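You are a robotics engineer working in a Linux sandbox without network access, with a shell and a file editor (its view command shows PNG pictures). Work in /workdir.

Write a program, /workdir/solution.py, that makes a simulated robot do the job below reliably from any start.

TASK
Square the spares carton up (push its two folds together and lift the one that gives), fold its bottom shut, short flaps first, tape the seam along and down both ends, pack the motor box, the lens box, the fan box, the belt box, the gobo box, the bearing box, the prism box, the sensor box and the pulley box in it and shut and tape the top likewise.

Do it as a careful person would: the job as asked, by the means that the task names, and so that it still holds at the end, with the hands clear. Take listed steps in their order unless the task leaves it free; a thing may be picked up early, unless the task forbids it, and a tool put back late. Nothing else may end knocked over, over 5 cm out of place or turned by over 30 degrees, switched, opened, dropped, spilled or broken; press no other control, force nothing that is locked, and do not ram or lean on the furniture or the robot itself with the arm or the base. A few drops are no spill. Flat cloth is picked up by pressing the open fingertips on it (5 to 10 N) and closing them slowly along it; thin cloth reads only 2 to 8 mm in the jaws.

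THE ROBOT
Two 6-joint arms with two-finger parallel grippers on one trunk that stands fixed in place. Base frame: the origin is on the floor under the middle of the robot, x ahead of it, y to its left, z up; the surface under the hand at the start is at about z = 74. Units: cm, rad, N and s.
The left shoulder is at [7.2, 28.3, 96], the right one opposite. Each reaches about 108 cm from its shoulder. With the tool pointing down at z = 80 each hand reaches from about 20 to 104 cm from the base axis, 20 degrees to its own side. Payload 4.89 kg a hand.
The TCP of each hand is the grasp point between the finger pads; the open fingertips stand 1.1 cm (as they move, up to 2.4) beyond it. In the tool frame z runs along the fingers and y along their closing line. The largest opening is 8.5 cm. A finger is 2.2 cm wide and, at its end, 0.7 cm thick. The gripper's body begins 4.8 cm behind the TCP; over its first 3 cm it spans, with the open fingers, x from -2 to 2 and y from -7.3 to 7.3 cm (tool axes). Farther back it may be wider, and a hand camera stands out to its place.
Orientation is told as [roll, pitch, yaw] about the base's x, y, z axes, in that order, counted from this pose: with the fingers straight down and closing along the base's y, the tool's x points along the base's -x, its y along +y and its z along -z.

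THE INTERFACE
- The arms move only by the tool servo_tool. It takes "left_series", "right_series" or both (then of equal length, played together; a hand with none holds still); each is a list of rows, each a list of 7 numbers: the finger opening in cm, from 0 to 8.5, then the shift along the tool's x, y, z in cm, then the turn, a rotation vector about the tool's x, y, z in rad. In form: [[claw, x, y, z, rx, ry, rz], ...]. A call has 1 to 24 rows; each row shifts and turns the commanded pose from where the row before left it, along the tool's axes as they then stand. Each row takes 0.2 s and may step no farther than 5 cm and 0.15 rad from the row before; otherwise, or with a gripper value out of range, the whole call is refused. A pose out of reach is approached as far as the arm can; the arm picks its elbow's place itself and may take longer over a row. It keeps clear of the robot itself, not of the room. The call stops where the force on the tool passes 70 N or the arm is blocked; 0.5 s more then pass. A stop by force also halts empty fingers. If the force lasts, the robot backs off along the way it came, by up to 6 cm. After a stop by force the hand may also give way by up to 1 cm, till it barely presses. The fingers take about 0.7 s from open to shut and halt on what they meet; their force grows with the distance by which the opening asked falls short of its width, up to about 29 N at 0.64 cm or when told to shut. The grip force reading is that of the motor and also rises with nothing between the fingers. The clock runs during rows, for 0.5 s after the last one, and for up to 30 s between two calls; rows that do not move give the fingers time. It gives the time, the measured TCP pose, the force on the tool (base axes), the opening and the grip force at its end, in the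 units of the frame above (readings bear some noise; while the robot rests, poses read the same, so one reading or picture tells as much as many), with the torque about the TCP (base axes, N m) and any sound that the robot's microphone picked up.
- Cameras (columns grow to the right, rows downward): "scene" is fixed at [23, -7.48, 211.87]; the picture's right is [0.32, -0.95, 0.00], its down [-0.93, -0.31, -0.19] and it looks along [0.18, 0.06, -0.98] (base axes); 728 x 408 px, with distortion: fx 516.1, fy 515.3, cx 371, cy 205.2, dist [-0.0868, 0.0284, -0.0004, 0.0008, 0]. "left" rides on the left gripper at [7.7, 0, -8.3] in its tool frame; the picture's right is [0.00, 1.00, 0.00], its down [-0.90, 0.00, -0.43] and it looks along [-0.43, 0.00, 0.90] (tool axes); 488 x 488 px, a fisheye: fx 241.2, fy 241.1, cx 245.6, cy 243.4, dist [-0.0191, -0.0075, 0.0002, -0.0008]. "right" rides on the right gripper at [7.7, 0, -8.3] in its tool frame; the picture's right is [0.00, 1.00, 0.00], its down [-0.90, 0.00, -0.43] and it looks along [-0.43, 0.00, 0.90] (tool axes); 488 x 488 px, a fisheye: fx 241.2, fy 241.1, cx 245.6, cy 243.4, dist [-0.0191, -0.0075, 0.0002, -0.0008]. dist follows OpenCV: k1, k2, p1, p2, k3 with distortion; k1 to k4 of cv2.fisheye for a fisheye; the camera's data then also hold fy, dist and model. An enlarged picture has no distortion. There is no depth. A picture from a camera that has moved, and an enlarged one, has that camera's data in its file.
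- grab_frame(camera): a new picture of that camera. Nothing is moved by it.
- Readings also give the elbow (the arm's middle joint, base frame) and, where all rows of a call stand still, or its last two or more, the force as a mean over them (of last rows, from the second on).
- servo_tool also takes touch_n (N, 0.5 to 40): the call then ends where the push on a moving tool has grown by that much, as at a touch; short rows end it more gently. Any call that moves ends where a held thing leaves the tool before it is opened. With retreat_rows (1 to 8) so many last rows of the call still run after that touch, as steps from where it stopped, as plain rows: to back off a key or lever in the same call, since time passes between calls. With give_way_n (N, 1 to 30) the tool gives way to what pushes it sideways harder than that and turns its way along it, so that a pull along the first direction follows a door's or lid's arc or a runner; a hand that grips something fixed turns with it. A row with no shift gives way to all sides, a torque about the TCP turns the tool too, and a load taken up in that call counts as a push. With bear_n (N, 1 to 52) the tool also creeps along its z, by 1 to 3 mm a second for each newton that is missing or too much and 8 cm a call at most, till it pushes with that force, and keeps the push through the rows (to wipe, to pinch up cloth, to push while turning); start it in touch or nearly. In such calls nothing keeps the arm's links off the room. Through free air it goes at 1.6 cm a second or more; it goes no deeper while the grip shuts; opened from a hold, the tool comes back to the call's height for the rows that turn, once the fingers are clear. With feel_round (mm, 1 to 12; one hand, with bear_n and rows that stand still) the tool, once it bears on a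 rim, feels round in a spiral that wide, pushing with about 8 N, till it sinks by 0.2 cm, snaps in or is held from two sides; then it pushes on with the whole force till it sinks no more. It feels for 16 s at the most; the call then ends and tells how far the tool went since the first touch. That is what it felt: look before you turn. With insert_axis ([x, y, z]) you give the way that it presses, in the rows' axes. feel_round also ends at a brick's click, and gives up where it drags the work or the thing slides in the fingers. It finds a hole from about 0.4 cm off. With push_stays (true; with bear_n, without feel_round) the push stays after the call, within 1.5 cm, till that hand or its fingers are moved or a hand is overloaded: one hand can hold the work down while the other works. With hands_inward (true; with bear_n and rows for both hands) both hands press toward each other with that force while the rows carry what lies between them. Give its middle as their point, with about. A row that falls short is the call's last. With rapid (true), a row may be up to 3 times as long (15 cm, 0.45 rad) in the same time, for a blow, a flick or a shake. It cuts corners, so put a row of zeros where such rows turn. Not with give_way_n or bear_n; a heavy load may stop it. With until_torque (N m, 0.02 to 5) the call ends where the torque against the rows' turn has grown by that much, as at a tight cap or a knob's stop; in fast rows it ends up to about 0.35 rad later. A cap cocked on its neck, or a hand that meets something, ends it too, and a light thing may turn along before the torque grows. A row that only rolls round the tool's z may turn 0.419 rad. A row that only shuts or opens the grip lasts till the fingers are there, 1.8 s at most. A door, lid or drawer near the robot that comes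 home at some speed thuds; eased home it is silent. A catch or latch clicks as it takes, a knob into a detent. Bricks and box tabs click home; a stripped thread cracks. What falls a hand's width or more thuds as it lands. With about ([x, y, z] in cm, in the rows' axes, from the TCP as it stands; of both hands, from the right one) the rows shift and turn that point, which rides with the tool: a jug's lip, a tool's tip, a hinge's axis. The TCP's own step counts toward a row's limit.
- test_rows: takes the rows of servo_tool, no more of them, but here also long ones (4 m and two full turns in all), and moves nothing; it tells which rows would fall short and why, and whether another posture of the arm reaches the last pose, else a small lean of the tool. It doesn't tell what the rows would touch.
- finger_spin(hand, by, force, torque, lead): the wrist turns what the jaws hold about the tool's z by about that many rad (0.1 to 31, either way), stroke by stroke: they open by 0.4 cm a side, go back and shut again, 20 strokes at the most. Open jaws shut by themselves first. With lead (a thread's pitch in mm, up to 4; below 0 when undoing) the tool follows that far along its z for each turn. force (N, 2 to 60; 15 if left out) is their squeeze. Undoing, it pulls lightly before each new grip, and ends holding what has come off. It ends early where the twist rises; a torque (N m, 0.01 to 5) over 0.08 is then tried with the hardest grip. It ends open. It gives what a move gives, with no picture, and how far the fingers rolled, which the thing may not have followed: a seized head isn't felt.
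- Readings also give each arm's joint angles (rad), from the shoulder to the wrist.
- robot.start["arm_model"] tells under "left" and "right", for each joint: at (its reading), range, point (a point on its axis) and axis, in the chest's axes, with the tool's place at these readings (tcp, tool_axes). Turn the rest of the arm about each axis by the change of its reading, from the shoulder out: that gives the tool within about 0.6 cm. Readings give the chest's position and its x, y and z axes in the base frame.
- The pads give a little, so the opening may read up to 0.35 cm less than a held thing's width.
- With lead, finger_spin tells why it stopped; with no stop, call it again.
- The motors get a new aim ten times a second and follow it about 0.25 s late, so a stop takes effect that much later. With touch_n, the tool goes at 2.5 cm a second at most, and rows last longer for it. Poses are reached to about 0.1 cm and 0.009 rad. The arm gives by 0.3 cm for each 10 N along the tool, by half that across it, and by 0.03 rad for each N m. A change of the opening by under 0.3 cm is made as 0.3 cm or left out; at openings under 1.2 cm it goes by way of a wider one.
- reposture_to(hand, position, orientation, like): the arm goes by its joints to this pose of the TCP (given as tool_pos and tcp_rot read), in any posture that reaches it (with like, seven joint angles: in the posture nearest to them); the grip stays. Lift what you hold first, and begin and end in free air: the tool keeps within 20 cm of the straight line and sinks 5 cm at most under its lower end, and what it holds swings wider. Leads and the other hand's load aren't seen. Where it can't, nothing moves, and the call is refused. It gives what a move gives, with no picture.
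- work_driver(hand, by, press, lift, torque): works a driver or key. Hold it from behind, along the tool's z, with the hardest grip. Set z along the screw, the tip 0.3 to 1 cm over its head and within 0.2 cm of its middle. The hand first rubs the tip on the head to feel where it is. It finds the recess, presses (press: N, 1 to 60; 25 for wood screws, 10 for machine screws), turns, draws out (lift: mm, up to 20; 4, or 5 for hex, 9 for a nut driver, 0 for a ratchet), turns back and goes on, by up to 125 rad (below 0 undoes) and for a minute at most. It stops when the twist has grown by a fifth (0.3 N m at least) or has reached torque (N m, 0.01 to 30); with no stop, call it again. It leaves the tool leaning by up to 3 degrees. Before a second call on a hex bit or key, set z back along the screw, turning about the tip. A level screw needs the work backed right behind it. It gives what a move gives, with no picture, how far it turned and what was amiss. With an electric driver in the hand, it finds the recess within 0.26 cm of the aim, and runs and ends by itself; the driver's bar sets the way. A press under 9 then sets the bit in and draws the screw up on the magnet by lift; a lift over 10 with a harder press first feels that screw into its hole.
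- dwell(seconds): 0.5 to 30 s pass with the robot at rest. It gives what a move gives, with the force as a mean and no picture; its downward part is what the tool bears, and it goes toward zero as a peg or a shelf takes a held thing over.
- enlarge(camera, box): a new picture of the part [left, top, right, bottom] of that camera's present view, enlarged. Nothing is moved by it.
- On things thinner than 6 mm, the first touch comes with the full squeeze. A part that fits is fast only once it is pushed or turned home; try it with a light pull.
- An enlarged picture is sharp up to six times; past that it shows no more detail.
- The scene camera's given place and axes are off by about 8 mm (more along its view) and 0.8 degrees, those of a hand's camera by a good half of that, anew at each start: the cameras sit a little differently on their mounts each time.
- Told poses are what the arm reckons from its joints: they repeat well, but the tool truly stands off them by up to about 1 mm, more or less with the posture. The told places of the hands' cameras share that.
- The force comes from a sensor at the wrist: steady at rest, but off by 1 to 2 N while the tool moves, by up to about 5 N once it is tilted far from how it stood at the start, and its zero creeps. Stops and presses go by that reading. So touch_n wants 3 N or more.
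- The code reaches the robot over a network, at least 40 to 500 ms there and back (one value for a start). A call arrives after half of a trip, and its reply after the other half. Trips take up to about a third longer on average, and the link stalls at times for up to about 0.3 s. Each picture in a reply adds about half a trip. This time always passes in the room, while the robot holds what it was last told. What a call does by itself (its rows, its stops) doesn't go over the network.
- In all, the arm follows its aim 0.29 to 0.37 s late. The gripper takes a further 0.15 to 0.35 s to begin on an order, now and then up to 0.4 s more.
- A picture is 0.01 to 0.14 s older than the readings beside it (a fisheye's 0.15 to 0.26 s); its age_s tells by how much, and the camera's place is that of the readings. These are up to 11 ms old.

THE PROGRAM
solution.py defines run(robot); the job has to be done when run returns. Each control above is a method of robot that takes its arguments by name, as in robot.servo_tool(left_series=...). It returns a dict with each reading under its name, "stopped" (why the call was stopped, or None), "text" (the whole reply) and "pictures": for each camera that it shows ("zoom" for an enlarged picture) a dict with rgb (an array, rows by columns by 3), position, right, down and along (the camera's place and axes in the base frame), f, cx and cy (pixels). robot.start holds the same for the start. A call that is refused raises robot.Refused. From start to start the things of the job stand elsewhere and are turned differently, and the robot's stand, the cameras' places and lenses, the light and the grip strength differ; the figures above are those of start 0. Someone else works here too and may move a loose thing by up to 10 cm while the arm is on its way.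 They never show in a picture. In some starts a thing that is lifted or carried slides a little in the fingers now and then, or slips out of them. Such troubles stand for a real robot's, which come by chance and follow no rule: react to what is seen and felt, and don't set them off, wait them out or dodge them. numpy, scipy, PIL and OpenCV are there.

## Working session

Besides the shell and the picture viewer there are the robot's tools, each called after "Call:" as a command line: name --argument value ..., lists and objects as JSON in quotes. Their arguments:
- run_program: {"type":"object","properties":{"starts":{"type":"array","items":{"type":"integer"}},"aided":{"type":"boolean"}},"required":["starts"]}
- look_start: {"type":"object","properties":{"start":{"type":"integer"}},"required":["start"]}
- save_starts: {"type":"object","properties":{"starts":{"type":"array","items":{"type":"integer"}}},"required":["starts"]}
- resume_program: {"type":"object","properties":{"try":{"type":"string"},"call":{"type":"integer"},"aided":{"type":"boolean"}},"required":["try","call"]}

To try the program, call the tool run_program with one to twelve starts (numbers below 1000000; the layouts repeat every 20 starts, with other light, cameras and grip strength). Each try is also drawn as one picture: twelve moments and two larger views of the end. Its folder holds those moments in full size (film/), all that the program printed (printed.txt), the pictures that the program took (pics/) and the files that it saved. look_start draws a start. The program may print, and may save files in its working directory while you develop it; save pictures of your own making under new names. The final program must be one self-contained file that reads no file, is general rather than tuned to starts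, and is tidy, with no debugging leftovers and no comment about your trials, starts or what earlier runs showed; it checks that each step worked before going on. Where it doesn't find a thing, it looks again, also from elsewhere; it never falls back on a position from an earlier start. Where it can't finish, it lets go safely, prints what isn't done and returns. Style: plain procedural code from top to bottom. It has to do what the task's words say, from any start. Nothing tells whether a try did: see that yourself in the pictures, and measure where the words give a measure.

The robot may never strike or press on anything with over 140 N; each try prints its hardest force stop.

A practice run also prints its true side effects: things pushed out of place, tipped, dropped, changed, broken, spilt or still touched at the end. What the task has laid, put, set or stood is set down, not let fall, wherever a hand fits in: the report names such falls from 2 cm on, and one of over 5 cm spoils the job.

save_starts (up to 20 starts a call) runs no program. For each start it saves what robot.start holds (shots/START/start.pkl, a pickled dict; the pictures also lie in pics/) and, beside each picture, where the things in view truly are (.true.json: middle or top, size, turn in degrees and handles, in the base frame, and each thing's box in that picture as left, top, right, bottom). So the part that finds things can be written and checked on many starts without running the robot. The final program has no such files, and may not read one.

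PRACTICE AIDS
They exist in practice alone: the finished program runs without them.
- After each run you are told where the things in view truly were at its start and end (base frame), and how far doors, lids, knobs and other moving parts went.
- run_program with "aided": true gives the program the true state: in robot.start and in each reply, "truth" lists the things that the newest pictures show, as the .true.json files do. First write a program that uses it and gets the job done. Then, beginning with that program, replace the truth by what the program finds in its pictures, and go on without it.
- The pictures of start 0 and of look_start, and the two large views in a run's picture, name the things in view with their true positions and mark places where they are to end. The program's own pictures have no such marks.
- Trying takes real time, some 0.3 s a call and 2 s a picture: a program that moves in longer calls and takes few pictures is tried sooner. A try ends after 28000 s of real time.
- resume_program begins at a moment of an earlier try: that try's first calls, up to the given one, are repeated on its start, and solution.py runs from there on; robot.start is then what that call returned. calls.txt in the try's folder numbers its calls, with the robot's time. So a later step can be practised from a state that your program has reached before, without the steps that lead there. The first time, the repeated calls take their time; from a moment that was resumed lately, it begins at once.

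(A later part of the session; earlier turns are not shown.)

```bash
cd /workdir/dev && cat p3.py
```

```text
# ---------------------------------------------------------------- looking round

SHOULDERS = {'left': vec(7.2, 28.3, 96), 'right': vec(7.2, -28.3, 96)}
HALVES = {'left': vec(52, 14), 'right': vec(52, -42)}
SURVEY = ((0, -10, 48), (-80, -28, 37), (-80, 22, 37), (0, 25, 33), (0, -12, 30), (80, 22, 37), (80, -28, 37))
SEARCH = ((0, -10, 48), (-80, 22, 42), (0, 22, 42), (80, 22, 42))


def raise_hands(height, hands=HANDS):
    """Straight up, to at least that height over the table; at the end of their reach the hands also draw in."""
    for inward in (0, 4, 8):
        goals = {}
        for h in hands:
            p, R = S['aim'][h]
            goals[h] = above(p + inward * unit(SHOULDERS[h] - p), max(height, p[2] - S['table'])), R
        if not move(**goals):
            return
    raise Trouble('the hands could not be raised')


def stand_by(hand):
    """Takes a hand up and out to its own side."""
    raise_hands(30, [hand])
    go(**{hand: (above(vec(48, 24 if hand == 'left' else -54), 30), DOWN)})


def tour(stops, targets):
    """Each hand's pictures of its target from several sides."""
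    raise_hands(32, targets)
    pictures = {h: [] for h in targets}
    for stop in stops:
        move(**{h: viewpoint(above(p, 0), *stop) for h, p in targets.items()})
        for h in targets:
            pictures[h].append(photo(h))
    return pictures


def feel_table(views):
    """Touches the table in the widest bare place."""
    cells = above(MAP_MIDDLE, 0) + MAP
    score = room(table_map(views)[0]) * (np.abs(cells[..., :2] - (50, 14)) < (12, 18)).all(-1)
    spot = cells[np.unravel_index(score.argmax(), score.shape)]
    go(left=[(above(spot, 25), DOWN, 0), (above(spot, 7), DOWN)])
    if not any(move(left=(above(spot, z), DOWN), step=step, touch_n=4) for z, step in ((3.6, 0.3), (1.4, 0.1), (-1, 0.1))):
        raise Trouble('the table was not felt')
    S['table'] = pose('left')[0][2] - tip_reach(0)
    raise_hands(20, ['left'])


def survey():
    """Calibrates the hands' cameras, feels the table and finds the things on it."""
    pictures = tour(SURVEY, HALVES)
    for h, middle in HALVES.items():
        S['mount'][h] = mount_error(pictures[h], above(middle, 1))[0]
        outer = level_grid(above(middle + (0, 8 if h == 'left' else -20), 0), 16, 1)
        first = pictures[h][0]
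        S['tone'][h] = np.median(tones(sample(first['rgb'], project(first, outer))), axis=(0, 1))
    views = [prepared(pictures[h][i], h) for i in range(len(SURVEY)) for h in HANDS]
    feel_table(views)
    S['carton'] = find_flat(views, vec(50, -20, -60), 24, 90)
    if S['carton'] is None:
        look_at_flat(vec(50, -20, -60), 24, 90)
    S['gun'] = find_gun(views[1::2], vec(54, -55, 0), 20, 60)
    if S['gun'] is None:
        look_at_gun(vec(54, -55, 0), 20, 60)
    hidden = under(S['carton'], FLAT_LENGTH + 1, TUBE + 1)
    S['boxes'] = find_boxes(views, list(BOXES), hidden)
    S['floor'] = table_map(views)[0] | hidden
    if len(S['boxes']) < len(BOXES):
        search_boxes(list(BOXES), hidden)
    for at, size in S['boxes'].values():
        S['floor'] |= under(at, size[0] + 3, size[1] + 3)


def search_boxes(names, hidden):
    """Looks over the table again for the named boxes."""
    for middle in (HALVES['left'], vec(45, 24), vec(56, 4)):
        views = [prepared(p, 'left') for p in tour(SEARCH, {'left': middle})['left']]
        found = find_boxes(views, names, hidden)
        S['boxes'].update(found)
        if len(found) == len(names):
            break
    return found


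def pair_of_views(middle, attempt, hands=HANDS):
    """Two views of a point, which differ with the attempt: one by each hand, or both by the right one."""
    raise_hands(32, hands)
    lean, distance, swing = ((30, 40, 0), (35, 46, 25), (25, 50, -25))[attempt]
    if hands == HANDS:
        move(left=viewpoint(middle, swing - 80, lean, distance), right=viewpoint(middle, swing + 80, lean, distance))
        return [view(h) for h in HANDS]
    views = []
    for yaw in (125, 70):
        move(right=viewpoint(middle, yaw + swing / 2, lean + 5, distance))
        views.append(view('right'))
    return views


def look_at_flat(guess, reach=12, swing=40):
    for attempt in range(3):
        at = find_flat(pair_of_views(above(guess, 0), attempt), guess, reach, swing)
        if at is not None:
            S['carton'] = at
            return at
    raise Trouble('the flat carton was not found')


def look_at_carton(shapes, hands=HANDS):
    """Finds the carton near where it was and tells which of the shapes fits it best."""
    for attempt in range(3):
        views = pair_of_views(above(S['carton'], shapes[0][..., 2].max() / 2), attempt, hands)
        fits = [fit_block(views, corners, S['carton'], 12, 30) for corners in shapes]
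        best = int(np.argmax([score for _, score in fits]))
        if fits[best][1] > 0.5:
            S['carton'] = fits[best][0]
            return best
    raise Trouble('the carton was not found as it should stand')


def look_at_gun(guess, reach=12, swing=40):
    raise_hands(26, ['right'])
    for distance in (34, 44, 52):
        views = []
        for yaw, lean in ((70, 15), (0, 0)):
            move(right=viewpoint(above(guess, 3) - 4 * axes(guess[2])[0], guess[2] + yaw, lean, distance))
            views.append(view('right'))
        at = find_gun(views, guess, reach, swing)
        if at is not None:
            S['gun'] = at
            return at
    raise Trouble('the tape gun was not found')


# ---------------------------------------------------------------- handling the boxes

SEAM, ROLLING = -55, -87                 # the carton's heading while it is worked on, and while it is rolled over


def distance_to(points, at, length, width):
    """The level distance from points to a rectangle."""
    return np.linalg.norm(np.maximum(np.abs(own_frame(points, at)[..., :2]) - (length / 2, width / 2), 0), axis=-1)


def tilted(yaw, tilt):
    return leaning(-axes(yaw)[0], tilt)


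def holding(base, yaw, tilt, width):
    """The hand's pose on a box whose underside's middle is at `base`."""
    R = tilted(yaw, tilt)
    return base + UP * (0.5 + 1.1 * abs(R[2, 0])) - R[:, 2] * (tip_reach(width) - 0.5) + UP * 0.5, R


def grasps(name, carton, tilt, heading=SEAM):
    """The ways to take a box, best first: heading, width between the jaws, opening.

    A good way has room for the fingers, keeps the camera and the wrist over bare table and has not failed just now."""
    at, size = S['boxes'][name]
    others = [(a, *s[:2]) for n, (a, s) in S['boxes'].items() if n != name] + [carton]
    ways = []
    for quarter in range(4):
        yaw, width = SEAM + wrap(at[2] + 90 * quarter - SEAM), size[1 - quarter % 2]
        tips = placed([(x, y * (width / 2 + 0.5), 0) for x in (-1.3, 0, 1.3) for y in (-1, 1)], (at[0], at[1], yaw))
        clear = min([distance_to(tips, *o).min() for o in others] + [9])
        hand = above(at, 2) + vec(LENS, (0, 0, -20)) @ tilted(yaw, tilt).T
        cost = (8 * max(2 - clear, 0) + 0.6 * max(6 - room_at(S['floor'], hand).min(), 0) + (wrap(yaw - heading) / 90) ** 2
                + 2 * sum(abs(wrap(yaw - missed)) < 45 for missed in S['missed']))
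        ways.append((cost, yaw, width, width + np.clip(2 * (clear - 0.7), 1.0, 2.6)))
    return [way[1:] for way in sorted(ways) if abs(way[1] - SEAM) < 140]


def look_at_box(name):
    """Updates a box's pose from right above it; False if it is not there."""
    at, size = S['boxes'][name]
    for yaw, lean in ((SEAM, 0), (0, 15)):
        move(left=viewpoint(above(at, size[2]), yaw, lean, 29))
        views = [view('left')]
        box = fit_box(views, name, at, 1.6)
        box = box and fit_box(views, name, box[0], 1.6)
        if box and is_box(views, name, *box):
            S['boxes'][name] = box
            return True
    return False


def locate(name, hidden):
    """Looks for a box where it was, and then all over the table."""
    if name in S['boxes'] and look_at_box(name):
        return True
    return name in search_boxes([n for n in BOXES if n not in S['packed']], hidden) and look_at_box(name)


def pick(name, tilt, ways):
    """Takes a box off the table with the left hand; returns its heading and its width in the jaws, or None."""
    for yaw, width, opening in ways:
        p, R = holding(above(S['boxes'][name][0], 0), yaw, tilt, width)
        if not move(left=[(p + UP * 19, R, opening), (p + UP * 4.5, R)]):
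            if not move(left=(p, R), step=0.5, touch_n=6):
                grip('left', 0)
                if abs(gap('left') - width) < 0.6 and not move(left=shifted('left', UP * 4.6), step=1.5):
                    S['missed'] = []
                    return yaw, width
            S['missed'].append(yaw)
            let_go(width)
            return None
        raise_hands(24, ['left'])
    return None


def lower(base, yaw, tilt, width, floor=0.0):
    """Lowers the held box till it stands, at `base` or deeper; returns the height of its underside."""
    p, R = holding(base, yaw, tilt, width)
    depth = base[2] - S['table'] - floor
    for z, step, touch in ((0.6, 0.5, 6), (-1.2, 0.1, 3), (-1.3 - depth, 0.25, 4)):
        if move(left=(p + UP * z, R), step=step, touch_n=touch):
            break
    return floor + depth + pose('left')[0][2] - p[2]


def let_go(width):
    grip('left', width + 1.3)
    go(left=shifted('left', UP * 4.5), step=1.5)
    raise_hands(24, ['left'])


def move_box(name, busy, carton, tilt=0, heading=SEAM):
    """Sets a box down at a free place on the left, outside the busy cells."""
    held = pick(name, tilt, grasps(name, carton, tilt, heading))
    if not held:
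        return
    (yaw, width), (at, size) = held, S['boxes'][name]
    cells = above(MAP_MIDDLE, 0) + MAP
    handy = (np.abs(cells[..., :2] - (52, 22)) < (17, 18)).all(-1)
    free = S['floor'].copy()
    for other, (a, s) in S['boxes'].items():
        free &= ~under(a, *s[:2]) | (other == name)
    fits = np.minimum(room(free), 6.0) * handy * (room(~busy) > 3.6)
    spot = cells[np.unravel_index((fits - 0.01 * np.linalg.norm(cells - above(at, 0), axis=-1)).argmax(), fits.shape)]
    if tilt:
        raise_hands(24, ['left'])
        move(left=holding(spot + UP * 21, SEAM, tilt, width))
    move(left=holding(spot + UP * 4.6, SEAM, tilt, width), step=3)
    if gap('left') > width - 1:
        lower(spot, SEAM, tilt, width)
        S['boxes'][name] = (vec(spot[0], spot[1], at[2] + SEAM - yaw), size)
    let_go(width)


def clear_space(busy):
    """Moves the boxes that stand in the busy cells out of the way."""
    flat = (S['carton'], FLAT_LENGTH + 1, TUBE + 1)
    for _ in range(2 * len(BOXES)):
        inside = [n for n, (at, size) in S['boxes'].items() if (under(at, *size[:2]) & busy).any()]
        if not inside:
            return
        name = max(inside, key=lambda n: S['boxes'][n][0][1])
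        if locate(name, under(*flat)):
            move_box(name, busy, flat)
    raise Trouble('the boxes could not be moved out of the way')


# ---------------------------------------------------------------- squaring and turning the carton

def distance_to_gun(points):
    local = own_frame(points, S['gun'])
    parts = [distance_to(points, (*placed([middle], S['gun'])[0, :2], S['gun'][2]), *size)
             for middle, size in (((-8.7, -1.6, 0), (13.4, 2.4)), ((11.5, -3.5, 0), (8, 5.6)))]
    return np.min(parts + [np.linalg.norm(local[..., :2] - HUB[:2], axis=-1) - 5.6], axis=0)


def squeeze(along):
    """The force with which the hands press toward each other."""
    return (force('right') - force('left')) @ along / 2


def close_in(poses, half, along, newtons):
    """Brings the hands together till they squeeze with that force; returns half their distance."""
    idle = squeeze(along)
    for _ in range(6):
        move(**poses(half), step=0.35)
        excess = squeeze(along) - idle - newtons
        if abs(excess) < 2.5:
            return half
        half += np.clip(excess / 32, -0.35, 0.35)
    return None


def slide_flat(goal):
    """Takes the flat carton by two opposite edges and slides it toward a pose."""
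    at = S['carton']
    turn = wrap(goal[2] - at[2])
    quarter = min(range(4), key=lambda k: abs(wrap(at[2] + 90 * k + 90 + np.clip(turn / 2, -15, 15))))
    heading = wrap(at[2] + 90 * quarter)
    turn = np.clip(heading + turn, -138, -50) - heading
    wide = (FLAT_LENGTH, TUBE)[quarter % 2] / 2 + 2.1

    def fingers(middle, turned, half, height, offset):
        along, across = axes(heading + turned)
        p = above(middle, height + tip_reach(0)) + across * offset
        return {'left': (p - along * half, down(heading + turned), 0),
                'right': (p + along * half, down(heading + turned + 180), 0)}

    offsets = sorted(range(-10, 11), key=lambda o: 0.1 * abs(o) - min(distance_to_gun(fingers(at, 0, wide, 0, o)['right'][0]), 4))
    offset = next((o for o in offsets if in_reach(*[fingers(at, 0, wide, z, o) for z in (14, -0.5)])), None)
    if offset is None:
        raise Trouble('the flat carton lies out of reach')
    go(**fingers(at, 0, wide, 14, offset))
    go(**fingers(at, 0, wide, 6, offset))
    if not move(**fingers(at, 0, wide, 0.42, offset), step=0.5, touch_n=5):
        half = close_in(lambda h: fingers(at, 0, h, 0.42, offset), wide - 1.1, axes(heading)[0], 8)
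        if half:
            swivel = goal - (min(abs(turn) / 4, 5), 0, 0)
            stops = [fingers(swivel, turn * t, half, 0.42, offset) for t in np.linspace(0, 1, 9)]
            stops += [fingers(goal, turn, h, 0.42, offset) for h in (half, wide)]
            if not move(**{h: [stop[h] for stop in stops] for h in HANDS}, step=1.2, turn=0.06):
                at = vec(goal[0], goal[1], at[2] + turn)
    look_at_flat(at, 16)


def make_room():
    """Brings the flat carton to where both hands can work it, with nothing near."""
    goal = vec(50, -14.5, -82)
    while distance_to_gun(above(goal, 0) - (3, 0, 0)) < 25.5:
        goal[1] += 0.5
    S['bench'] = goal - (0, 0.5, 0)
    stand_by('right')
    clear_space(MAP_MIDDLE[1] + MAP[..., 1] < goal[1] + 25.5)
    look_at_flat(S['carton'])
    for _ in range(6):
        if np.linalg.norm((S['carton'] - goal)[:2]) < 2.5 and abs(wrap(S['carton'][2] - goal[2])) < 5:
            return
        slide_flat(goal)
    raise Trouble('the flat carton could not be brought to the middle')


def push_folds(newtons, height):
    """Pushes the flat carton's folds together, lifts the right one and leads it well past square.

    The right hand's outer fingertip pushes at that height; its inner one later caps the fold."""
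    yaw = S['carton'][2]
    along, across = axes(yaw)
    origin = above(S['carton'], 0) - along * (FLAT_LENGTH / 2 + 1)
    straddling = rot(across, 10) @ down(yaw + 90)

    def stop(s, z, tilt=0):
        R = rot(across, -tilt)
        return origin + along * s + UP * z + R @ (2.4 * UP - 1.1 * along), R @ down(yaw), 0

    def pusher(s, z):
        return origin + along * s + UP * z + straddling @ vec(0, 4.25, -1.1), straddling, 8.5

    def raised(deg):
        c, s = np.cos(np.radians(deg)), np.sin(np.radians(deg))
        z = WIDTH * s + np.interp(deg, [20, 40, 90, 105, 115], [height - 0.52, -0.28, -0.28, -0.48, -0.78])
        x = np.interp(deg, [40, 80], [WIDTH * c + CARD * s, ((z - CARD) * c + CARD) / s])
        x -= np.interp(deg, [10, 20, 40, 90, 110], [yielded, 0.55 * yielded, 0.8, 0.4, 0.3])
        tilt, low = (np.interp(deg, [40, 70, 90, 110], values) for values in ([0, 15, 30, 48], [0.15, 0.75, 2.2, 5.0]))
        wall = np.interp(deg, [40, 70], [-CARD * s, ((low - CARD) * c - CARD) / s])
        return stop(wall, low, tilt), pusher(LENGTH + x, z)

    def lift(*angles):
        left, right = zip(*map(raised, angles))
        return move(left=list(left), right=list(right), step=0.5, turn=0.06)

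    start = FLAT_LENGTH + 2.4
    go(left=[stop(0, z) for z in (14, 2)], right=[pusher(start, z) for z in (14, 2)])
    if move(left=stop(0, 0.15), right=pusher(start, height), step=0.3, touch_n=6):
        return
    if not move(right=pusher(FLAT_LENGTH - 2, height), step=0.25, touch_n=10):
        return
    for _ in range(5):
        missing = newtons - force('right') @ along
        if missing > 3:
            move(right=shifted('right', -along * min(1.2, missing / 17)), step=0.4)
    yielded = (pusher(FLAT_LENGTH, height)[0] - S['aim']['right'][0]) @ along
    if yielded > 4.5 or lift(5, 10) or lift(15, 20, 30) or force('right') @ along > 27:
        move(right=[pusher(FLAT_LENGTH - 0.5, 2), pusher(start, 1)], step=0.5)
        return
    lift(*range(40, 111, 10))
    go(left=[shifted('left', -along * 3 + UP * 2), shifted('left', -along * 12 + UP * 12)])
    move(right=[raised(deg)[1] for deg in (*range(115, 131, 5), 134, *range(130, 64, -5))], step=0.9)
    go(right=shifted('right', along * 2 + UP * 6))


def lying(deg):
    """The corners of the tube on its side, with its short walls raised by an angle."""
    corners = block(LENGTH + 2 * CARD, TUBE, 0, (WIDTH + 2 * CARD) * np.sin(np.radians(deg)))
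    corners[..., 0] += WIDTH / 2 * np.cos(np.radians(deg)) * vec(-1, 1)
    return corners


def square_up():
    for newtons, height in ((42, 0.6), (50, 0.75), (55, 0.45), (55, 0.6)):
        push_folds(newtons, height)
        if look_at_carton([lying(deg) for deg in (70, 82, 58, 40, 20, 4)]) < 3:
            return
    raise Trouble('the carton could not be squared up')


def clamping(middle, yaw, half, spin):
    """Both hands' poses with their fingertips on the carton's end walls."""
    along = axes(yaw)[0]
    poses = {}
    for hand, out in zip(HANDS, (-along, along)):
        R = rot(along, spin) @ leaning(out, 45)
        poses[hand] = (middle + out * half + R @ vec(1.1, 0, -2.0), R, 6.0)
    return poses


def turn_carton(stance, new_height, heading):
    """Clamps the carton by its end walls and stands it on the bench place at a heading.

    Where the height of the walls' middle is to change, it is rolled a quarter turn away from the robot.
    Returns the numbers of quarter turns that it may have made."""
    corners, height, offset = stance
    yaw, spin, wide = S['carton'][2], 45 * (new_height != height), corners[..., 0].max() + 2.3
    middle = above(S['carton'], height) + axes(yaw)[1] * offset
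    go(**clamping(above(middle, 27), yaw, wide, spin))
    half, rolled = None, [0]
    if not move(**clamping(middle, yaw, wide, spin), step=2):
        half = close_in(lambda h: clamping(middle, yaw, h, spin), 10.9, axes(yaw)[0], 14)
    if half:
        high = 16.5 if spin else height + 1
        states = [(middle, yaw, half, spin), (above(middle, high), yaw, half, spin),
                  (above(S['bench'], high), heading, half, -spin), (above(S['bench'], new_height + 1), heading, half, -spin)]
        poses = [clamping(*[a + (b - a) * t for a, b in zip(start, end)])
                 for start, end in zip(states, states[1:]) for t in (0.25, 0.5, 0.75, 1)]
        stopped = move(**{h: [p[h] for p in poses] for h in HANDS}, step=1.5, turn=0.08)
        if spin:
            rolled = [1] if not stopped and squeeze(axes(heading)[0]) > 6 else [0, 1]
        middle, yaw, spin = above(S['bench'], new_height - 1), heading, -spin
        move(**clamping(middle, yaw, half, spin), step=0.15, touch_n=4)
        S['carton'] = vec(middle[0], middle[1], yaw)
    middle[2] += S['aim']['left'][0][2] - clamping(middle, yaw, wide, spin)['left'][0][2]
    move(**clamping(middle, yaw, wide, spin), step=0.6)
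    go(**clamping(above(middle, 27), yaw, wide, spin))
    go(**clamping(above(middle, 32), yaw, wide, 0))
    return rolled


def stand_carton(*stances):
    """Rolls the carton from the first of some stances through to the last and heads it for the work."""
    now = 0
    for _ in range(3 * len(stances) + 1):
        last = now == len(stances) - 1
        heading = SEAM if last else ROLLING
        astray = np.linalg.norm((S['carton'] - S['bench'])[:2]) - stances[now][2]
        ready = abs(S['carton'][2] - heading) < (4 if last else 12) and astray < (2 if last else 9.5)
        if ready and last:
            return
        rolled = turn_carton(stances[now], stances[now + ready][1], heading)
        now += rolled[look_at_carton([stances[now + k][0] for k in rolled])]
    raise Trouble('the carton could not be turned')
```

```bash
cd /workdir/dev && cat p5.py dbg.py tf.py rs.py lg.py
```

```text
# ---------------------------------------------------------------- packing

# The carton's stances: its corners, and the height and sideways offset of its walls' middle.
SQUARED = (lying(70), 7.7, 0)
BOTTOM_UP = (block(*OUTER, 0, TUBE), 12.35, 0)
BOTTOM_SHUT = (block(*OUTER, 0, ONE_END_SHUT), 12.35, 0)
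ON_ITS_SIDE = (block(OUTER[0], ONE_END_SHUT, 0, OUTER[1]), 7.85, 3.6)
UPRIGHT = (block(*OUTER, 0, ONE_END_SHUT), 5.15, 0)

# The hand fits in only over the seam, so the boxes go in three stacks there.
PLACES, LEANS = (-5.1, 0.4, 5.9), (-26, -7, 10)
FLOORS, CEILINGS = (0.9, 0.35, 0.9), (9.3, 9.7, 9.3)
PLAN = (0, 1, 2, 2, 0, 1, 2, 0, 1)


def next_stack(levels):
    """The stack for the next box: as planned, unless the rest would then not fit."""
    done = len(S['packed'])
    heights = vec(*[size[2] for size, _ in BOXES.values()])[done:]
    choices = np.indices([3] * len(heights)).reshape(len(heights), -1).T
    tops = levels + ((choices[..., None] == range(3)) * heights[:, None]).sum(1)
    return choices[(30 * np.maximum(tops - CEILINGS, 0).sum(1) + (choices != PLAN[done:]).sum(1)).argmin(), 0]


def watch_carton():
    """Looks with the right hand whether the open carton still stands where it did, and else finds it anew."""
    lookout = viewpoint(above(S['bench'], 9), 80, 45, 55)
    move(right=lookout)
    at, score = fit_block([view('right')], UPRIGHT[0], S['carton'], 12, 30)
    if score < 0.4 or np.linalg.norm((at - S['carton'])[:2]) > 0.8:
        look_at_carton([UPRIGHT[0]])
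        move(right=lookout)


def tip_flat(name, carton):
    """Tips a box that stands on a narrow side onto its broad one."""
    at, size = S['boxes'][name]
    held = pick(name, 30, [way for way in grasps(name, carton, 30) if way[1] == size[0]])
    if held:
        move(left=holding(above(at, 4.6), held[0], -30, held[1]))
        lower(above(at, 1), held[0], -30, held[1])
        let_go(held[1])


def put_in(name, levels):
    """Tries to set a box on one of the stacks; tells whether it is in the carton."""
    carton = (S['carton'], *OUTER)
    if not locate(name, under(*carton)):
        return S['let fall'] == name
    at, size = S['boxes'][name]
    if distance_to(above(at, 0), *carton) < 12:
        local = own_frame(above(at, 0), S['carton'])[:2]
        x, y = np.clip(local, -vec(*OUTER) / 2, vec(*OUTER) / 2) - local
        move_box(name, distance_to(above(MAP_MIDDLE, 0) + MAP, *carton) < 10, carton, 30, S['carton'][2] + np.degrees(np.arctan2(y, x)))
        return False
    if size != BOXES[name][0]:
        tip_flat(name, carton)
        return False
    k = next_stack(levels)
    held = pick(name, LEANS[k], grasps(name, carton, LEANS[k]))
    if not held:
        return False
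    yaw, width = held

    def over_stack(height):
        return above(S['carton'], height) + axes(S['carton'][2])[0] * PLACES[k], S['carton'][2], LEANS[k], width

    raise_hands(22.5, ['left'])
    if gap('left') > width - 1:
        S['let fall'] = name
        move(left=holding(*over_stack(20)))
        watch_carton()
        move(left=holding(*over_stack(19)))
    if gap('left') < width - 1:
        return False
    levels[k] = lower(*over_stack(levels[k]), FLOORS[k])
    if gap('left') < width - 1 or levels[k] + size[2] < CEILINGS[k] + 0.3:
        levels[k] += size[2]
        let_go(width)
        return True
    go(left=[holding(*over_stack(20))] + [holding(above(at, z), yaw, LEANS[k], width) for z in (20, 4)])
    lower(above(at, 0), yaw, LEANS[k], width)
    let_go(width)
    return False


def pack():
    levels = vec(*FLOORS)
    S['let fall'] = None
    watch_carton()
    for name in BOXES:
        if not any(put_in(name, levels) for _ in range(9)):
            raise Trouble('the %s box could not be packed' % name)
        S['packed'].append(name)
        S['boxes'].pop(name, None)


# ---------------------------------------------------------------- the job

def shut_bottom():
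    stand_carton(SQUARED, BOTTOM_UP)
    seal(BOTTOM_UP, ONE_END_SHUT)


def turn_upright():
    stand_carton(BOTTOM_SHUT, ON_ITS_SIDE, UPRIGHT)


def shut_top():
    look_at_carton([UPRIGHT[0]])
    seal(UPRIGHT, BOTH_ENDS_SHUT)


STEPS = (('finding the things', survey), ('making room', make_room), ('squaring the carton up', square_up),
         ('shutting and taping the bottom', shut_bottom), ('turning the carton upright', turn_upright),
         ('packing the boxes', pack), ('shutting and taping the top', shut_top))


def let_go_safely():
    """Sets down what the hands hold and takes them clear."""
    for hand in HANDS:
        if S['opening'][hand] == 0 and gap(hand) > 1.5:
            move(**{hand: shifted(hand, -UP * 40)}, step=0.4, touch_n=4)
            grip(hand, gap(hand) + 1.5)
        move(**{hand: shifted(hand, UP * max(S['table'] + 30 - pose(hand)[0][2], 0))}, step=2)


def run(robot):
    S.update(robot=robot, reading=robot.start, heard='', moved=False, table=74.0, mount={}, tone={}, packed=[], missed=[])
    S.update(aim={h: pose(h) for h in HANDS}, opening={h: 8.5 for h in HANDS})
    for i, (_, step) in enumerate(STEPS):
        try:
            step()
        except Trouble as why:
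            print('Stopped because %s. Not done: %s.' % (why, ', '.join(name for name, _ in STEPS[i:])))
            let_go_safely()
            return
    print('The carton is packed, and taped at the bottom and the top.')

# ======== dev only
import pickle, builtins, traceback, warnings, time
warnings.filterwarnings('ignore')
np.set_printoptions(precision=2, suppress=True, linewidth=170)
D = dict(n=0, T={}, pics=0, verbose=False)
def log(*a):
    with open('log.txt', 'a') as f: builtins.print(*a, file=f)
_call = call
def call(name, **args):
    D['n'] += 1
    if D['n'] > D.get('n0', 0) + 1300: raise RuntimeError('too many calls')
    try: r = _call(name, **args)
    except Exception as e:
        log('#%d %s REFUSED %s' % (D['n'], name, e)); raise
    if r.get('truth'):
        D['last'] = {t['name']: t for t in r['truth']}; D['T'].update(D['last'])
    for k, p in (r.get('pictures') or {}).items():
        pickle.dump(dict(p, truth=D.get('last'), cam=args.get('camera'), reading={a: b for a, b in S['reading'].items() if a not in ('pictures', 'truth', 'text', 'arm_model')}), open('q%03d.pkl' % D['n'], 'wb'))
    extra = [l[:200] for l in r['text'].split('\n') if l and l.split(':')[0] not in r and name in ('servo_tool', 'reposture_to')]
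    if r.get('stops so far') and r.get('stops so far') != D.get('stops'): D['stops'] = r.get('stops so far'); extra.append(D['stops'])
    if 'held thing' in (r.get('stopped') or '') and gap('left') > 5.5 and gap('right') > 3 and not extra and not r.get('heard'): return r
    if D['verbose'] and name not in ('grab_frame', 'enlarge') or extra or (r.get('stopped') and ('touch_n' not in args or 'passed' in r['stopped'] or 'blocked' in r['stopped'])) or (r.get('heard') or 'rip') != 'rip':
        st(name[:5], *extra)
    return r
def st(tag='', *more):
    r = S['reading']
    log('#%d %s t%.0f' % (D['n'], tag, r['time']), 'L', pose('left')[0].round(1), force('left').round(1), gap('left'), 'R', pose('right')[0].round(1), force('right').round(1), gap('right'), (r['stopped'] or '')[:(300 if 'passed' in (r['stopped'] or '') or 'block' in (r['stopped'] or '') else 60)], r.get('heard') or '', *more)
def shot(name, cam='scene', box=None):
    r = call('grab_frame', camera=cam) if box is None else call('enlarge', camera=cam, box=box)
    p = next(iter(r['pictures'].values())); cv2.imwrite('v_%s.png' % name, p['rgb'][..., ::-1])
    T = D.get('last', {}); c = T.get('spares carton', {})
    log('   ', name, '#%d' % D['n'], c.get('centre'), c.get('yaw'), c.get('tilt'), 'in', T.get('spares carton inside', {}).get('top'), T.get('spares carton inside', {}).get('yaw'),
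        ' '.join('%s=%.1f' % (''.join(w[0] for w in n.split()[2:]), t['now']) for n, t in sorted(T.items()) if 'now' in t))
    return p
def dev_init(robot, n0=0):
    S.update(robot=robot, heard='', moved=False, table=74.0, reading=robot.start, mount={}, packed=[], missed=[]); S['tone'] = {}
    D['n'] = D['n0'] = n0
    if 'left_tool_pos' not in robot.start: rest()
    r = S['reading']
    S['aim'] = {h: pose(h) for h in HANDS}
    S['opening'] = {h: 0 if r[h + '_grasp_force'] > 10 and gap(h) < 3 else min(8.5, gap(h)) for h in HANDS}
    for t in robot.start.get('truth') or []: D['T'][t['name']] = t

def keep(tag):
    """state for a later resume"""
    pickle.dump({k: v for k, v in S.items() if k not in ('robot', 'reading')}, open('state_%s.pkl' % tag, 'wb'))
    c = D['T'].get('spares carton', {}); i = D['T'].get('spares carton inside', {})
    log('== %s at #%d t%.0f' % (tag, D['n'], S['reading']['time']), 'mine', S.get('carton'), 'true', c.get('centre'), c.get('yaw'), c.get('tilt'), 'in', i.get('top'), i.get('yaw'),
        ' '.join('%s=%.0f' % (''.join(w[0] for w in n.split()[2:]), t['now']) for n, t in sorted(D['T'].items()) if 'now' in t and abs(t['now']) > 2))
def traced(name):
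    f = globals()[name]
    def g(*a, **k):
        r = f(*a, **k)
        log('  %s%s #%d ->' % (name, tuple(x for x in a if isinstance(x, (str, int, float))), D['n']), r)
        return r
    globals()[name] = g

_move = move
def move(*a, **k):
    why = _move(*a, **k)
    if why and 'fell short' in why: st('SHORT', why, {h: (w if isinstance(w, tuple) else w[-1])[0].round(1) for h, w in k.items() if h in HANDS}, S['reading'][why.split()[1] + '_joint angles'])
    return why
def restore(robot, blob, n0):
    import base64, zlib
    dev_init(robot, n0); aim = S['aim']
    S.update(pickle.loads(zlib.decompress(base64.b64decode(blob))))
    if 'table tone' in S: S['tone'] = S.pop('table tone')
def staged(name):
    f = globals()[name]
    def g(*a, **k):
        r = f(*a, **k)
        D[name] = D.get(name, 0) + 1
        keep('%s%d' % (name, D[name]))
        if r is not None: log('     ->', r, S['contrast'] if name == 'is_taped' else S.get('flap force') if name == 'fold_short_flaps' else '')
        if name == 'survey': log('     table', S['table'])
        return r
    globals()[name] = g
_roll = roll
def roll(points, normal, newtons):
    for p in points:
        push = _roll([p], normal, newtons)
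        D.setdefault('rolls', []).append('%.1f,%.1f@%d:%.1f/%.1f%s' % (*p, push, S['face'], (S['reading'].get('heard') or ' ')[0].strip()))
    if len(points) > 1 or points[0][2] > 40 and points[0][0] < -11 and 'snap' in S['heard']: log('     roll #%d' % D['n'], gap('right'), ' '.join(D.pop('rolls')))
    return push
_see_slide = see_slide
def see_slide():
    _see_slide(); g = D.get('last', {}).get('red tape gun'); p, R = pose('right'); true = ''
    if g: c, h = [(vec(*x) - p) @ R @ DOWN for x in (g['centre'], g['handles'][0])]; true = '%.2f %.1f' % (c[0] - 4.5, np.degrees(np.arctan((h[2] - c[2] - 0.025) / 9.35)))
    log('   slide #%d %.2f %.1f true' % (D['n'], S['slid'], S['tipped']), true)
def instrument():
    for n in ('pick', 'lower', 'look_at_flat', 'look_at_carton', 'look_at_gun', 'search_boxes', 'close_in', 'press', 'slide_flat', 'push_folds', 'tip_flat', 'move_box'): traced(n)
    for n in ('survey', 'make_room', 'square_up', 'turn_carton', 'stand_carton', 'fold_short_flaps', 'fold_long_flaps', 'take_gun', 'tape_seam', 'put_gun_back', 'is_taped', 'put_in', 'pack'): staged(n)
    globals()['STEPS'] = tuple((a, globals()[f.__name__]) for a, f in STEPS)
    def init(self, *a): log('TROUBLE #%d' % D['n'], *a, ' < '.join('%s:%d' % (f.name, f.lineno) for f in traceback.extract_stack()[-2:-9:-1] if f.name != 'g')); Exception.__init__(self, *a)
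    Trouble.__init__ = init
_run = run
def run(robot):
    for t in robot.start.get('truth') or []: D['T'][t['name']] = t
    instrument()
    try: _run(robot); log('END #%d' % D['n'])
    except Exception: log(traceback.format_exc())
# python3 rs.py RUN TAG -> st.py with BLOB, N0 ; prints the call to resume at
import sys,glob,zlib,base64,re
d=sorted(glob.glob('/workdir/runs/'+sys.argv[1]+'*'))[-1]
n=int(re.findall(r'== %s at #(\d+)'%sys.argv[2],open(d+'/log.txt').read())[-1])
open('/workdir/dev/st.py','w').write('BLOB=%r\nN0=%d\n'%(base64.b64encode(zlib.compress(open(d+'/state_%s.pkl'%sys.argv[2],'rb').read())),n)); print(d,n)
# python3 lg.py RUN : anomalies of each start of a run
import sys,glob,re
for d in sorted(glob.glob('/workdir/runs/'+sys.argv[1]+'*')):
    L=open(d+'/log.txt').read().split('\n'); print('#####',d[14:],L[-2][:60])
    n={}
    for l in L:
        m=re.match(r'  (\w+)\(',l); k=m and m[1]
        m2=re.match(r'== ([a-z_]+)\d',l); k=k or m2 and m2[1]
        if k: n[k]=n.get(k,0)+1
        bad=(re.search(r'TROUBLE|SHORT|REFUSED|Traceback|Error|search_boxes|tip_flat|move_box\('\w+', 30|-> False|thud|passed|blocked|crack',l) or k=='pick' and l.endswith('None') or k=='close_in' and l.endswith('None')
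             or l.startswith('#') and 'held thing' in l and float(re.findall(r'\] ([\d.]+) R',l)[0])<5.5 or l.startswith('#') and 'right hand): the held' in l or k=='press' and not -0.7<float(l.split('->')[1])<0.3)
        if bad: print('  ',l[:int(sys.argv[2]) if len(sys.argv)>2 else 200])
    print('   ',' '.join('%s:%d'%(k,n.get(k,0)) for k in ('pick','slide_flat','push_folds','turn_carton','look_at_carton','look_at_gun','fold_long_flaps','tape_seam','put_in')))
    rolls=[l for l in L if l.startswith('     roll #')]
    print('    rips',[len(re.findall(r'\dr( |$)',l)) for l in rolls],'snaps',sum(l.startswith('#') and 'snap' in l for l in L),'tape',[min(map(float,re.findall(r'-?[\d.]+',l))) for l in L if re.match(r'     -> \w+ \[',l)])
    print('    flapF',re.findall(r'-> \w+ (-?[\d.]{1,4})\d*$','\n'.join(l for l in L if l.startswith('     ->')),re.M),'slid',[round(float(l.split()[1]),2) for l in L if l.startswith('     slid')],'table',[round(float(l.split()[1]),2) for l in L if l.startswith('     table')])
```

```bash
cd /workdir/dev && ./mk.sh p1.py p2.py p3.py p4.py p5.py dbg.py tf.py && cat tf.py
```

```text
_run = run
def run(robot):
    for t in robot.start.get('truth') or []: D['T'][t['name']] = t
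    instrument()
    try: _run(robot); log('END #%d' % D['n'])
    except Exception: log(traceback.format_exc())
```

Call:
run_program --starts '[108]' --aided true

```text
start 108: the program ran to its end; ended at 1184 s after 707 calls; force stops 0; side effects: sp gun is still touched; picture: runs/074_start108/film.png
truly, at the start (base frame, cm): spares carton middle [56.0, -12.6, 74.2], turned -56.0 degrees; motor box middle [53.6, 5.3, 75.8], turned 22.0 degrees; spares carton inside top [52.5, -14.9, 81.8], turned -56.0 degrees; lens box middle [57.5, 33.3, 75.6], turned 26.0 degrees; fan box middle [54.9, 18.3, 75.2], turned 149.0 degrees; belt box middle [72.6, 11.2, 75.1], turned -65.0 degrees; gobo box middle [78.3, 0.4, 75.0], turned 72.0 degrees; bearing box middle [46.5, 9.0, 75.4], turned 140.0 degrees; prism box middle [62.6, 6.3, 75.5], turned -172.0 degrees; sensor box middle [73.2, 24.6, 75.0], turned -26.0 degrees; pulley box middle [47.0, 16.2, 75.3], turned 175.0 degrees; spares carton back wall middle [64.4, -25.0, 75.1], turned to 178.0 degrees (shut 90.0, open 0.0); spares carton back bottom flap middle [57.2, -29.8, 75.1], turned to 0.0 degrees (shut 90.0, open 0.0); spares carton right bottom flap middle [59.5, -32.5, 74.4], turned to -0.0 degrees (shut 90.0, open 0.0); spares carton back top flap middle [71.5, -20.2, 75.1], turned to 0.0 degrees (shut 90.0, open 0.0); spares carton front bottom flap middle [48.8, -17.4, 74.2], turned to 0.0 degrees (shut 90.0, open 0.0)
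truly, at the end (base frame, cm): spares carton middle [56.3, -10.5, 79.0], turned -56.0 degrees; motor box middle [47.3, -10.7, 76.5], turned 35.0 degrees; spares carton inside top [50.0, -14.8, 74.8], turned -56.0 degrees; lens box middle [50.4, -15.3, 75.9], turned 35.0 degrees; belt box middle [53.3, -19.6, 78.2], turned -55.0 degrees; gobo box middle [47.2, -10.5, 79.3], turned 34.0 degrees; bearing box middle [50.5, -15.2, 78.9], turned -145.0 degrees; prism box middle [53.5, -19.7, 80.8], turned 125.0 degrees; sensor box middle [47.2, -10.4, 81.3], turned -56.0 degrees; pulley box middle [50.5, -15.3, 81.6], turned -145.0 degrees; red tape gun middle [62.1, -32.4, 87.5], turned 125.0 degrees; spares carton right top flap middle [54.2, -21.1, 83.4], turned to 90.0 degrees (shut 90.0, open 0.0); spares carton right wall middle [56.4, -24.2, 79.0], turned to 88.6 degrees (shut 90.0, open 0.0); spares carton front top flap middle [53.2, -12.7, 83.8], turned to 90.3 degrees (shut 90.0, open 0.0); spares carton left top flap middle [46.0, -8.9, 83.4], turned to 90.0 degrees (shut 90.0, open 0.0); spares carton back top flap middle [47.0, -17.3, 83.8], turned to 90.3 degrees (shut 90.0, open 0.0)
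truly, parts that move: spares carton back wall turns from 90 (shut) to 0 (open) degrees: 178 at the start, 69.6 to 178 on the way, 91.2 at the end; spares carton back bottom flap turns from 90 (shut) to 0 (open) degrees: 0 at the start, 0 to 90.3 on the way, 90 at the end; spares carton right bottom flap turns from 90 (shut) to 0 (open) degrees: -0 at the start, -0 to 92.1 on the way, 89.7 at the end; spares carton back top flap turns from 90 (shut) to 0 (open) degrees: 0 at the start, 0 to 90.4 on the way, 90.3 at the end; spares carton front bottom flap turns from 90 (shut) to 0 (open) degrees: 0 at the start, 0 to 90.4 on the way, 90 at the end; spares carton left top flap turns from 90 (shut) to 0 (open) degrees: 0 at the start, 0 to 90.7 on the way, 90 at the end; spares carton left wall turns from 90 (shut) to 0 (open) degrees: 2 at the start, 2 to 110.4 on the way, 88.6 at the end; spares carton front top flap turns from 90 (shut) to 0 (open) degrees: 0 at the start, 0 to 90.3 on the way, 90.3 at the end
Stopped because the right arm could not turn its wrist over. Not done: shutting and taping the top.
```

```bash
cd /workdir/dev && python3 lg.py 074 260; grep -n "slide #" ../runs/074_start108/log.txt; tail -40 ../runs/074_start108/log.txt | cut -c1-330
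```

```text
53:   slide #236 0.08 1.0 true 0.13 1.7
55:   slide #256 0.12 0.9 true 0.16 1.2
62:   slide #291 0.09 -0.3 true 0.15 1.3
67:   slide #320 0.06 -1.1 true 0.13 -0.2
137:   slide #611 0.23 2.9 true 0.09 3.0
139:   slide #631 0.70 11.7 true 0.51 10.7
146:   slide #668 0.65 11.4 true 0.50 10.3
     -> True 
  pick('pulley', -7) #555 -> (np.float64(-95.483957138135), 3.2)
  lower(np.float64(-55.13718346432481), -7, 3.2, 0.35) #563 -> 6.269062495365617
== put_in9 at #566 t981 mine [ 50.05 -14.9  -55.14] true [56.2, -10.6, 79.0] -55.0 90 in [49.9, -14.9, 74.8] -55.0 bbf=90 bw=91 fbf=90 lbf=90 lw=89 rbf=90 rw=89
     -> True 
== pack1 at #566 t981 mine [ 50.05 -14.9  -55.14] true [56.2, -10.6, 79.0] -55.0 90 in [49.9, -14.9, 74.8] -55.0 bbf=90 bw=91 fbf=90 lbf=90 lw=89 rbf=90 rw=89
  look_at_carton() #571 -> 0
== stand_carton4 at #571 t986 mine [ 50.06 -14.95 -55.16] true [56.2, -10.6, 79.0] -55.0 90 in [49.9, -14.9, 74.8] -55.0 bbf=90 bw=91 fbf=90 lbf=90 lw=89 rbf=90 rw=89
== fold_short_flaps2 at #575 t997 mine [ 50.06 -14.95 -55.16] true [56.2, -10.6, 79.0] -55.0 90 in [49.9, -14.9, 74.8] -55.0 bbf=90 bw=91 fbf=90 lbf=90 ltf=90 lw=89 rbf=90 rtf=90 rw=89
     -> True 3.9
  press('right', 22) #579 -> -0.2749589903511923
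  press('left', 26) #585 -> -0.3479113086231701
== fold_long_flaps2 at #586 t1023 mine [ 50.06 -14.95 -55.16] true [56.2, -10.6, 79.0] -55.0 90 in [49.9, -15.0, 74.8] -55.0 bbf=90 btf=90 bw=91 fbf=90 ftf=85 lbf=90 ltf=90 lw=89 rbf=90 rtf=90 rw=89
     -> True 
  look_at_carton() #593 -> 0
  look_at_gun() #600 -> [ 70.92 -44.24 -33.47]
== take_gun2 at #607 t1056 mine [ 49.97 -15.01 -55.46] true [56.3, -10.6, 79.0] -55.0 90 in [50.0, -14.9, 74.8] -55.0 bbf=90 btf=90 bw=91 fbf=90 ftf=87 lbf=90 ltf=90 lw=89 rbf=90 rtf=90 rw=89
   slide #611 0.23 2.9 true 0.09 3.0
     roll #627 2.21 11.3,-4.8@110:0.4/1.9 11.3,-4.8@110:2.8/1.6 11.3,-4.8@110:3.4/1.3 11.3,-4.8@110:4.7/1.3r 11.3,-4.8@110:4.6/1.2 11.3,-4.2@110:4.9/1.1r 11.3,-3.6@110:4.7/1.1 11.3,-3.0@110:4.6/1.0 11.3,-2.4@110:5.7/1.0 11.3,-1.8@110:4.8/1.0r 11.3,-1.2@110:5.4/1.0 11.3,-0.6@110:5.1/0.9 11.3,0.0@110:1.8/0.7r 11.3,0.6@110:0.2/0.4
   slide #631 0.70 11.7 true 0.51 10.7
     roll #643 2.21 10.6,0.0@70:0.0/1.9 10.6,0.0@70:0.4/1.6 10.6,0.0@70:-0.1/1.3 10.6,0.0@70:0.0/1.0 10.6,0.0@70:4.1/0.8 10.6,0.0@70:8.8/0.6 10.4,0.0@70:9.0/0.6 10.0,0.0@70:9.3/0.7 9.0,0.0@70:10.0/0.7r 8.0,0.0@70:8.0/0.7
#644 servo t1098 L [46.  -9.2 89.9] [-0.6 -0.9 -1.2] 7.03 R [ 52.3 -18.5 104.3] [-0.4 -0.5 -1.3] 2.21 stopped in row 3 (left hand): the held thing left the tool;  
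     roll #653 2.21 6.5,0.0@66:10.0/0.7r 4.5,0.0@66:8.9/0.7r 2.0,0.0@66:8.8/0.7r -0.5,0.0@66:10.6/0.7r -3.0,0.0@66:9.4/0.7r -5.5,0.0@66:8.5/0.7r -8.0,0.0@66:8.7/0.7r -9.5,0.0@66:8.3/0.7r
     roll #655 2.21 -10.0,0.0@50:7.4/0.8 -10.0,0.0@30:4.1/0.7
  press('left', 28) #662 -> -0.3926645347613751
     roll #664 2.21 -11.0,0.0@30:4.6/0.7 -11.8,0.0@30:0.1/0.5
   slide #668 0.65 11.4 true 0.50 10.3
#689 servo t1160 L [ 53.4 -20.   85.2] [-2.3  1.7 26.7] 7.33 R [37.2  3.4 96.4] [-4.3  4.8 -3.1] 2.25  snap
     roll #689 2.25 -11.3,-1.0@5:-0.4/2.0 -11.3,-1.0@5:0.1/1.7 -11.3,-1.0@5:0.1/1.4 -11.3,-1.0@5:0.1/1.1 -11.3,-1.0@5:3.3/0.9 -11.3,-1.3@5:3.1/0.8 -11.3,-1.6@5:4.1/0.8r -11.3,-2.0@5:5.2/0.8 -11.3,-2.3@5:5.1/0.8r -11.3,-2.7@5:5.4/0.8 -11.3,-3.0@5:5.1/0.8 -11.3,-3.4@6:4.8/0.8 -11.3,-3.7@7:4.3/0.8 -11.3,-4.1@8:4.6/0.8 -11.3,-4.4@9:
#691 servo t1163 L [ 54.  -19.5  90.9] [-0.7 -0.3 -0.6] 7.79 R [35.2  6.5 95.6] [-0.3 -0.5 -4. ] 2.25 stopped in row 3 (left hand): the held thing left the tool;  
#695 reposture_to REFUSED it found no way there; nothing moved
#696 reposture_to REFUSED it found no way there; nothing moved
#697 reposture_to REFUSED it found no way there; nothing moved
#698 reposture_to REFUSED it found no way there; nothing moved
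#699 reposture_to REFUSED it found no way there; nothing moved
#700 reposture_to REFUSED it found no way there; nothing moved
#701 reposture_to REFUSED it found no way there; nothing moved
#702 reposture_to REFUSED it found no way there; nothing moved
TROUBLE #702 the right arm could not turn its wrist over swing_to:1163 < tape_seam:1289 < seal:1322 < shut_top:1441 < run:1463 < run:1569
END #707  File "/workdir/dev/lg.py", line 10
    bad=(re.search(r'TROUBLE|SHORT|REFUSED|Traceback|Error|search_boxes|tip_flat|move_box\('\w+', 30|-> False|thud|passed|blocked|crack',l) or k=='pick' and l.endswith('None') or k=='close_in' and l.endswith('None')
                                                                                             ^
SyntaxError: unexpected character after line continuation character
```

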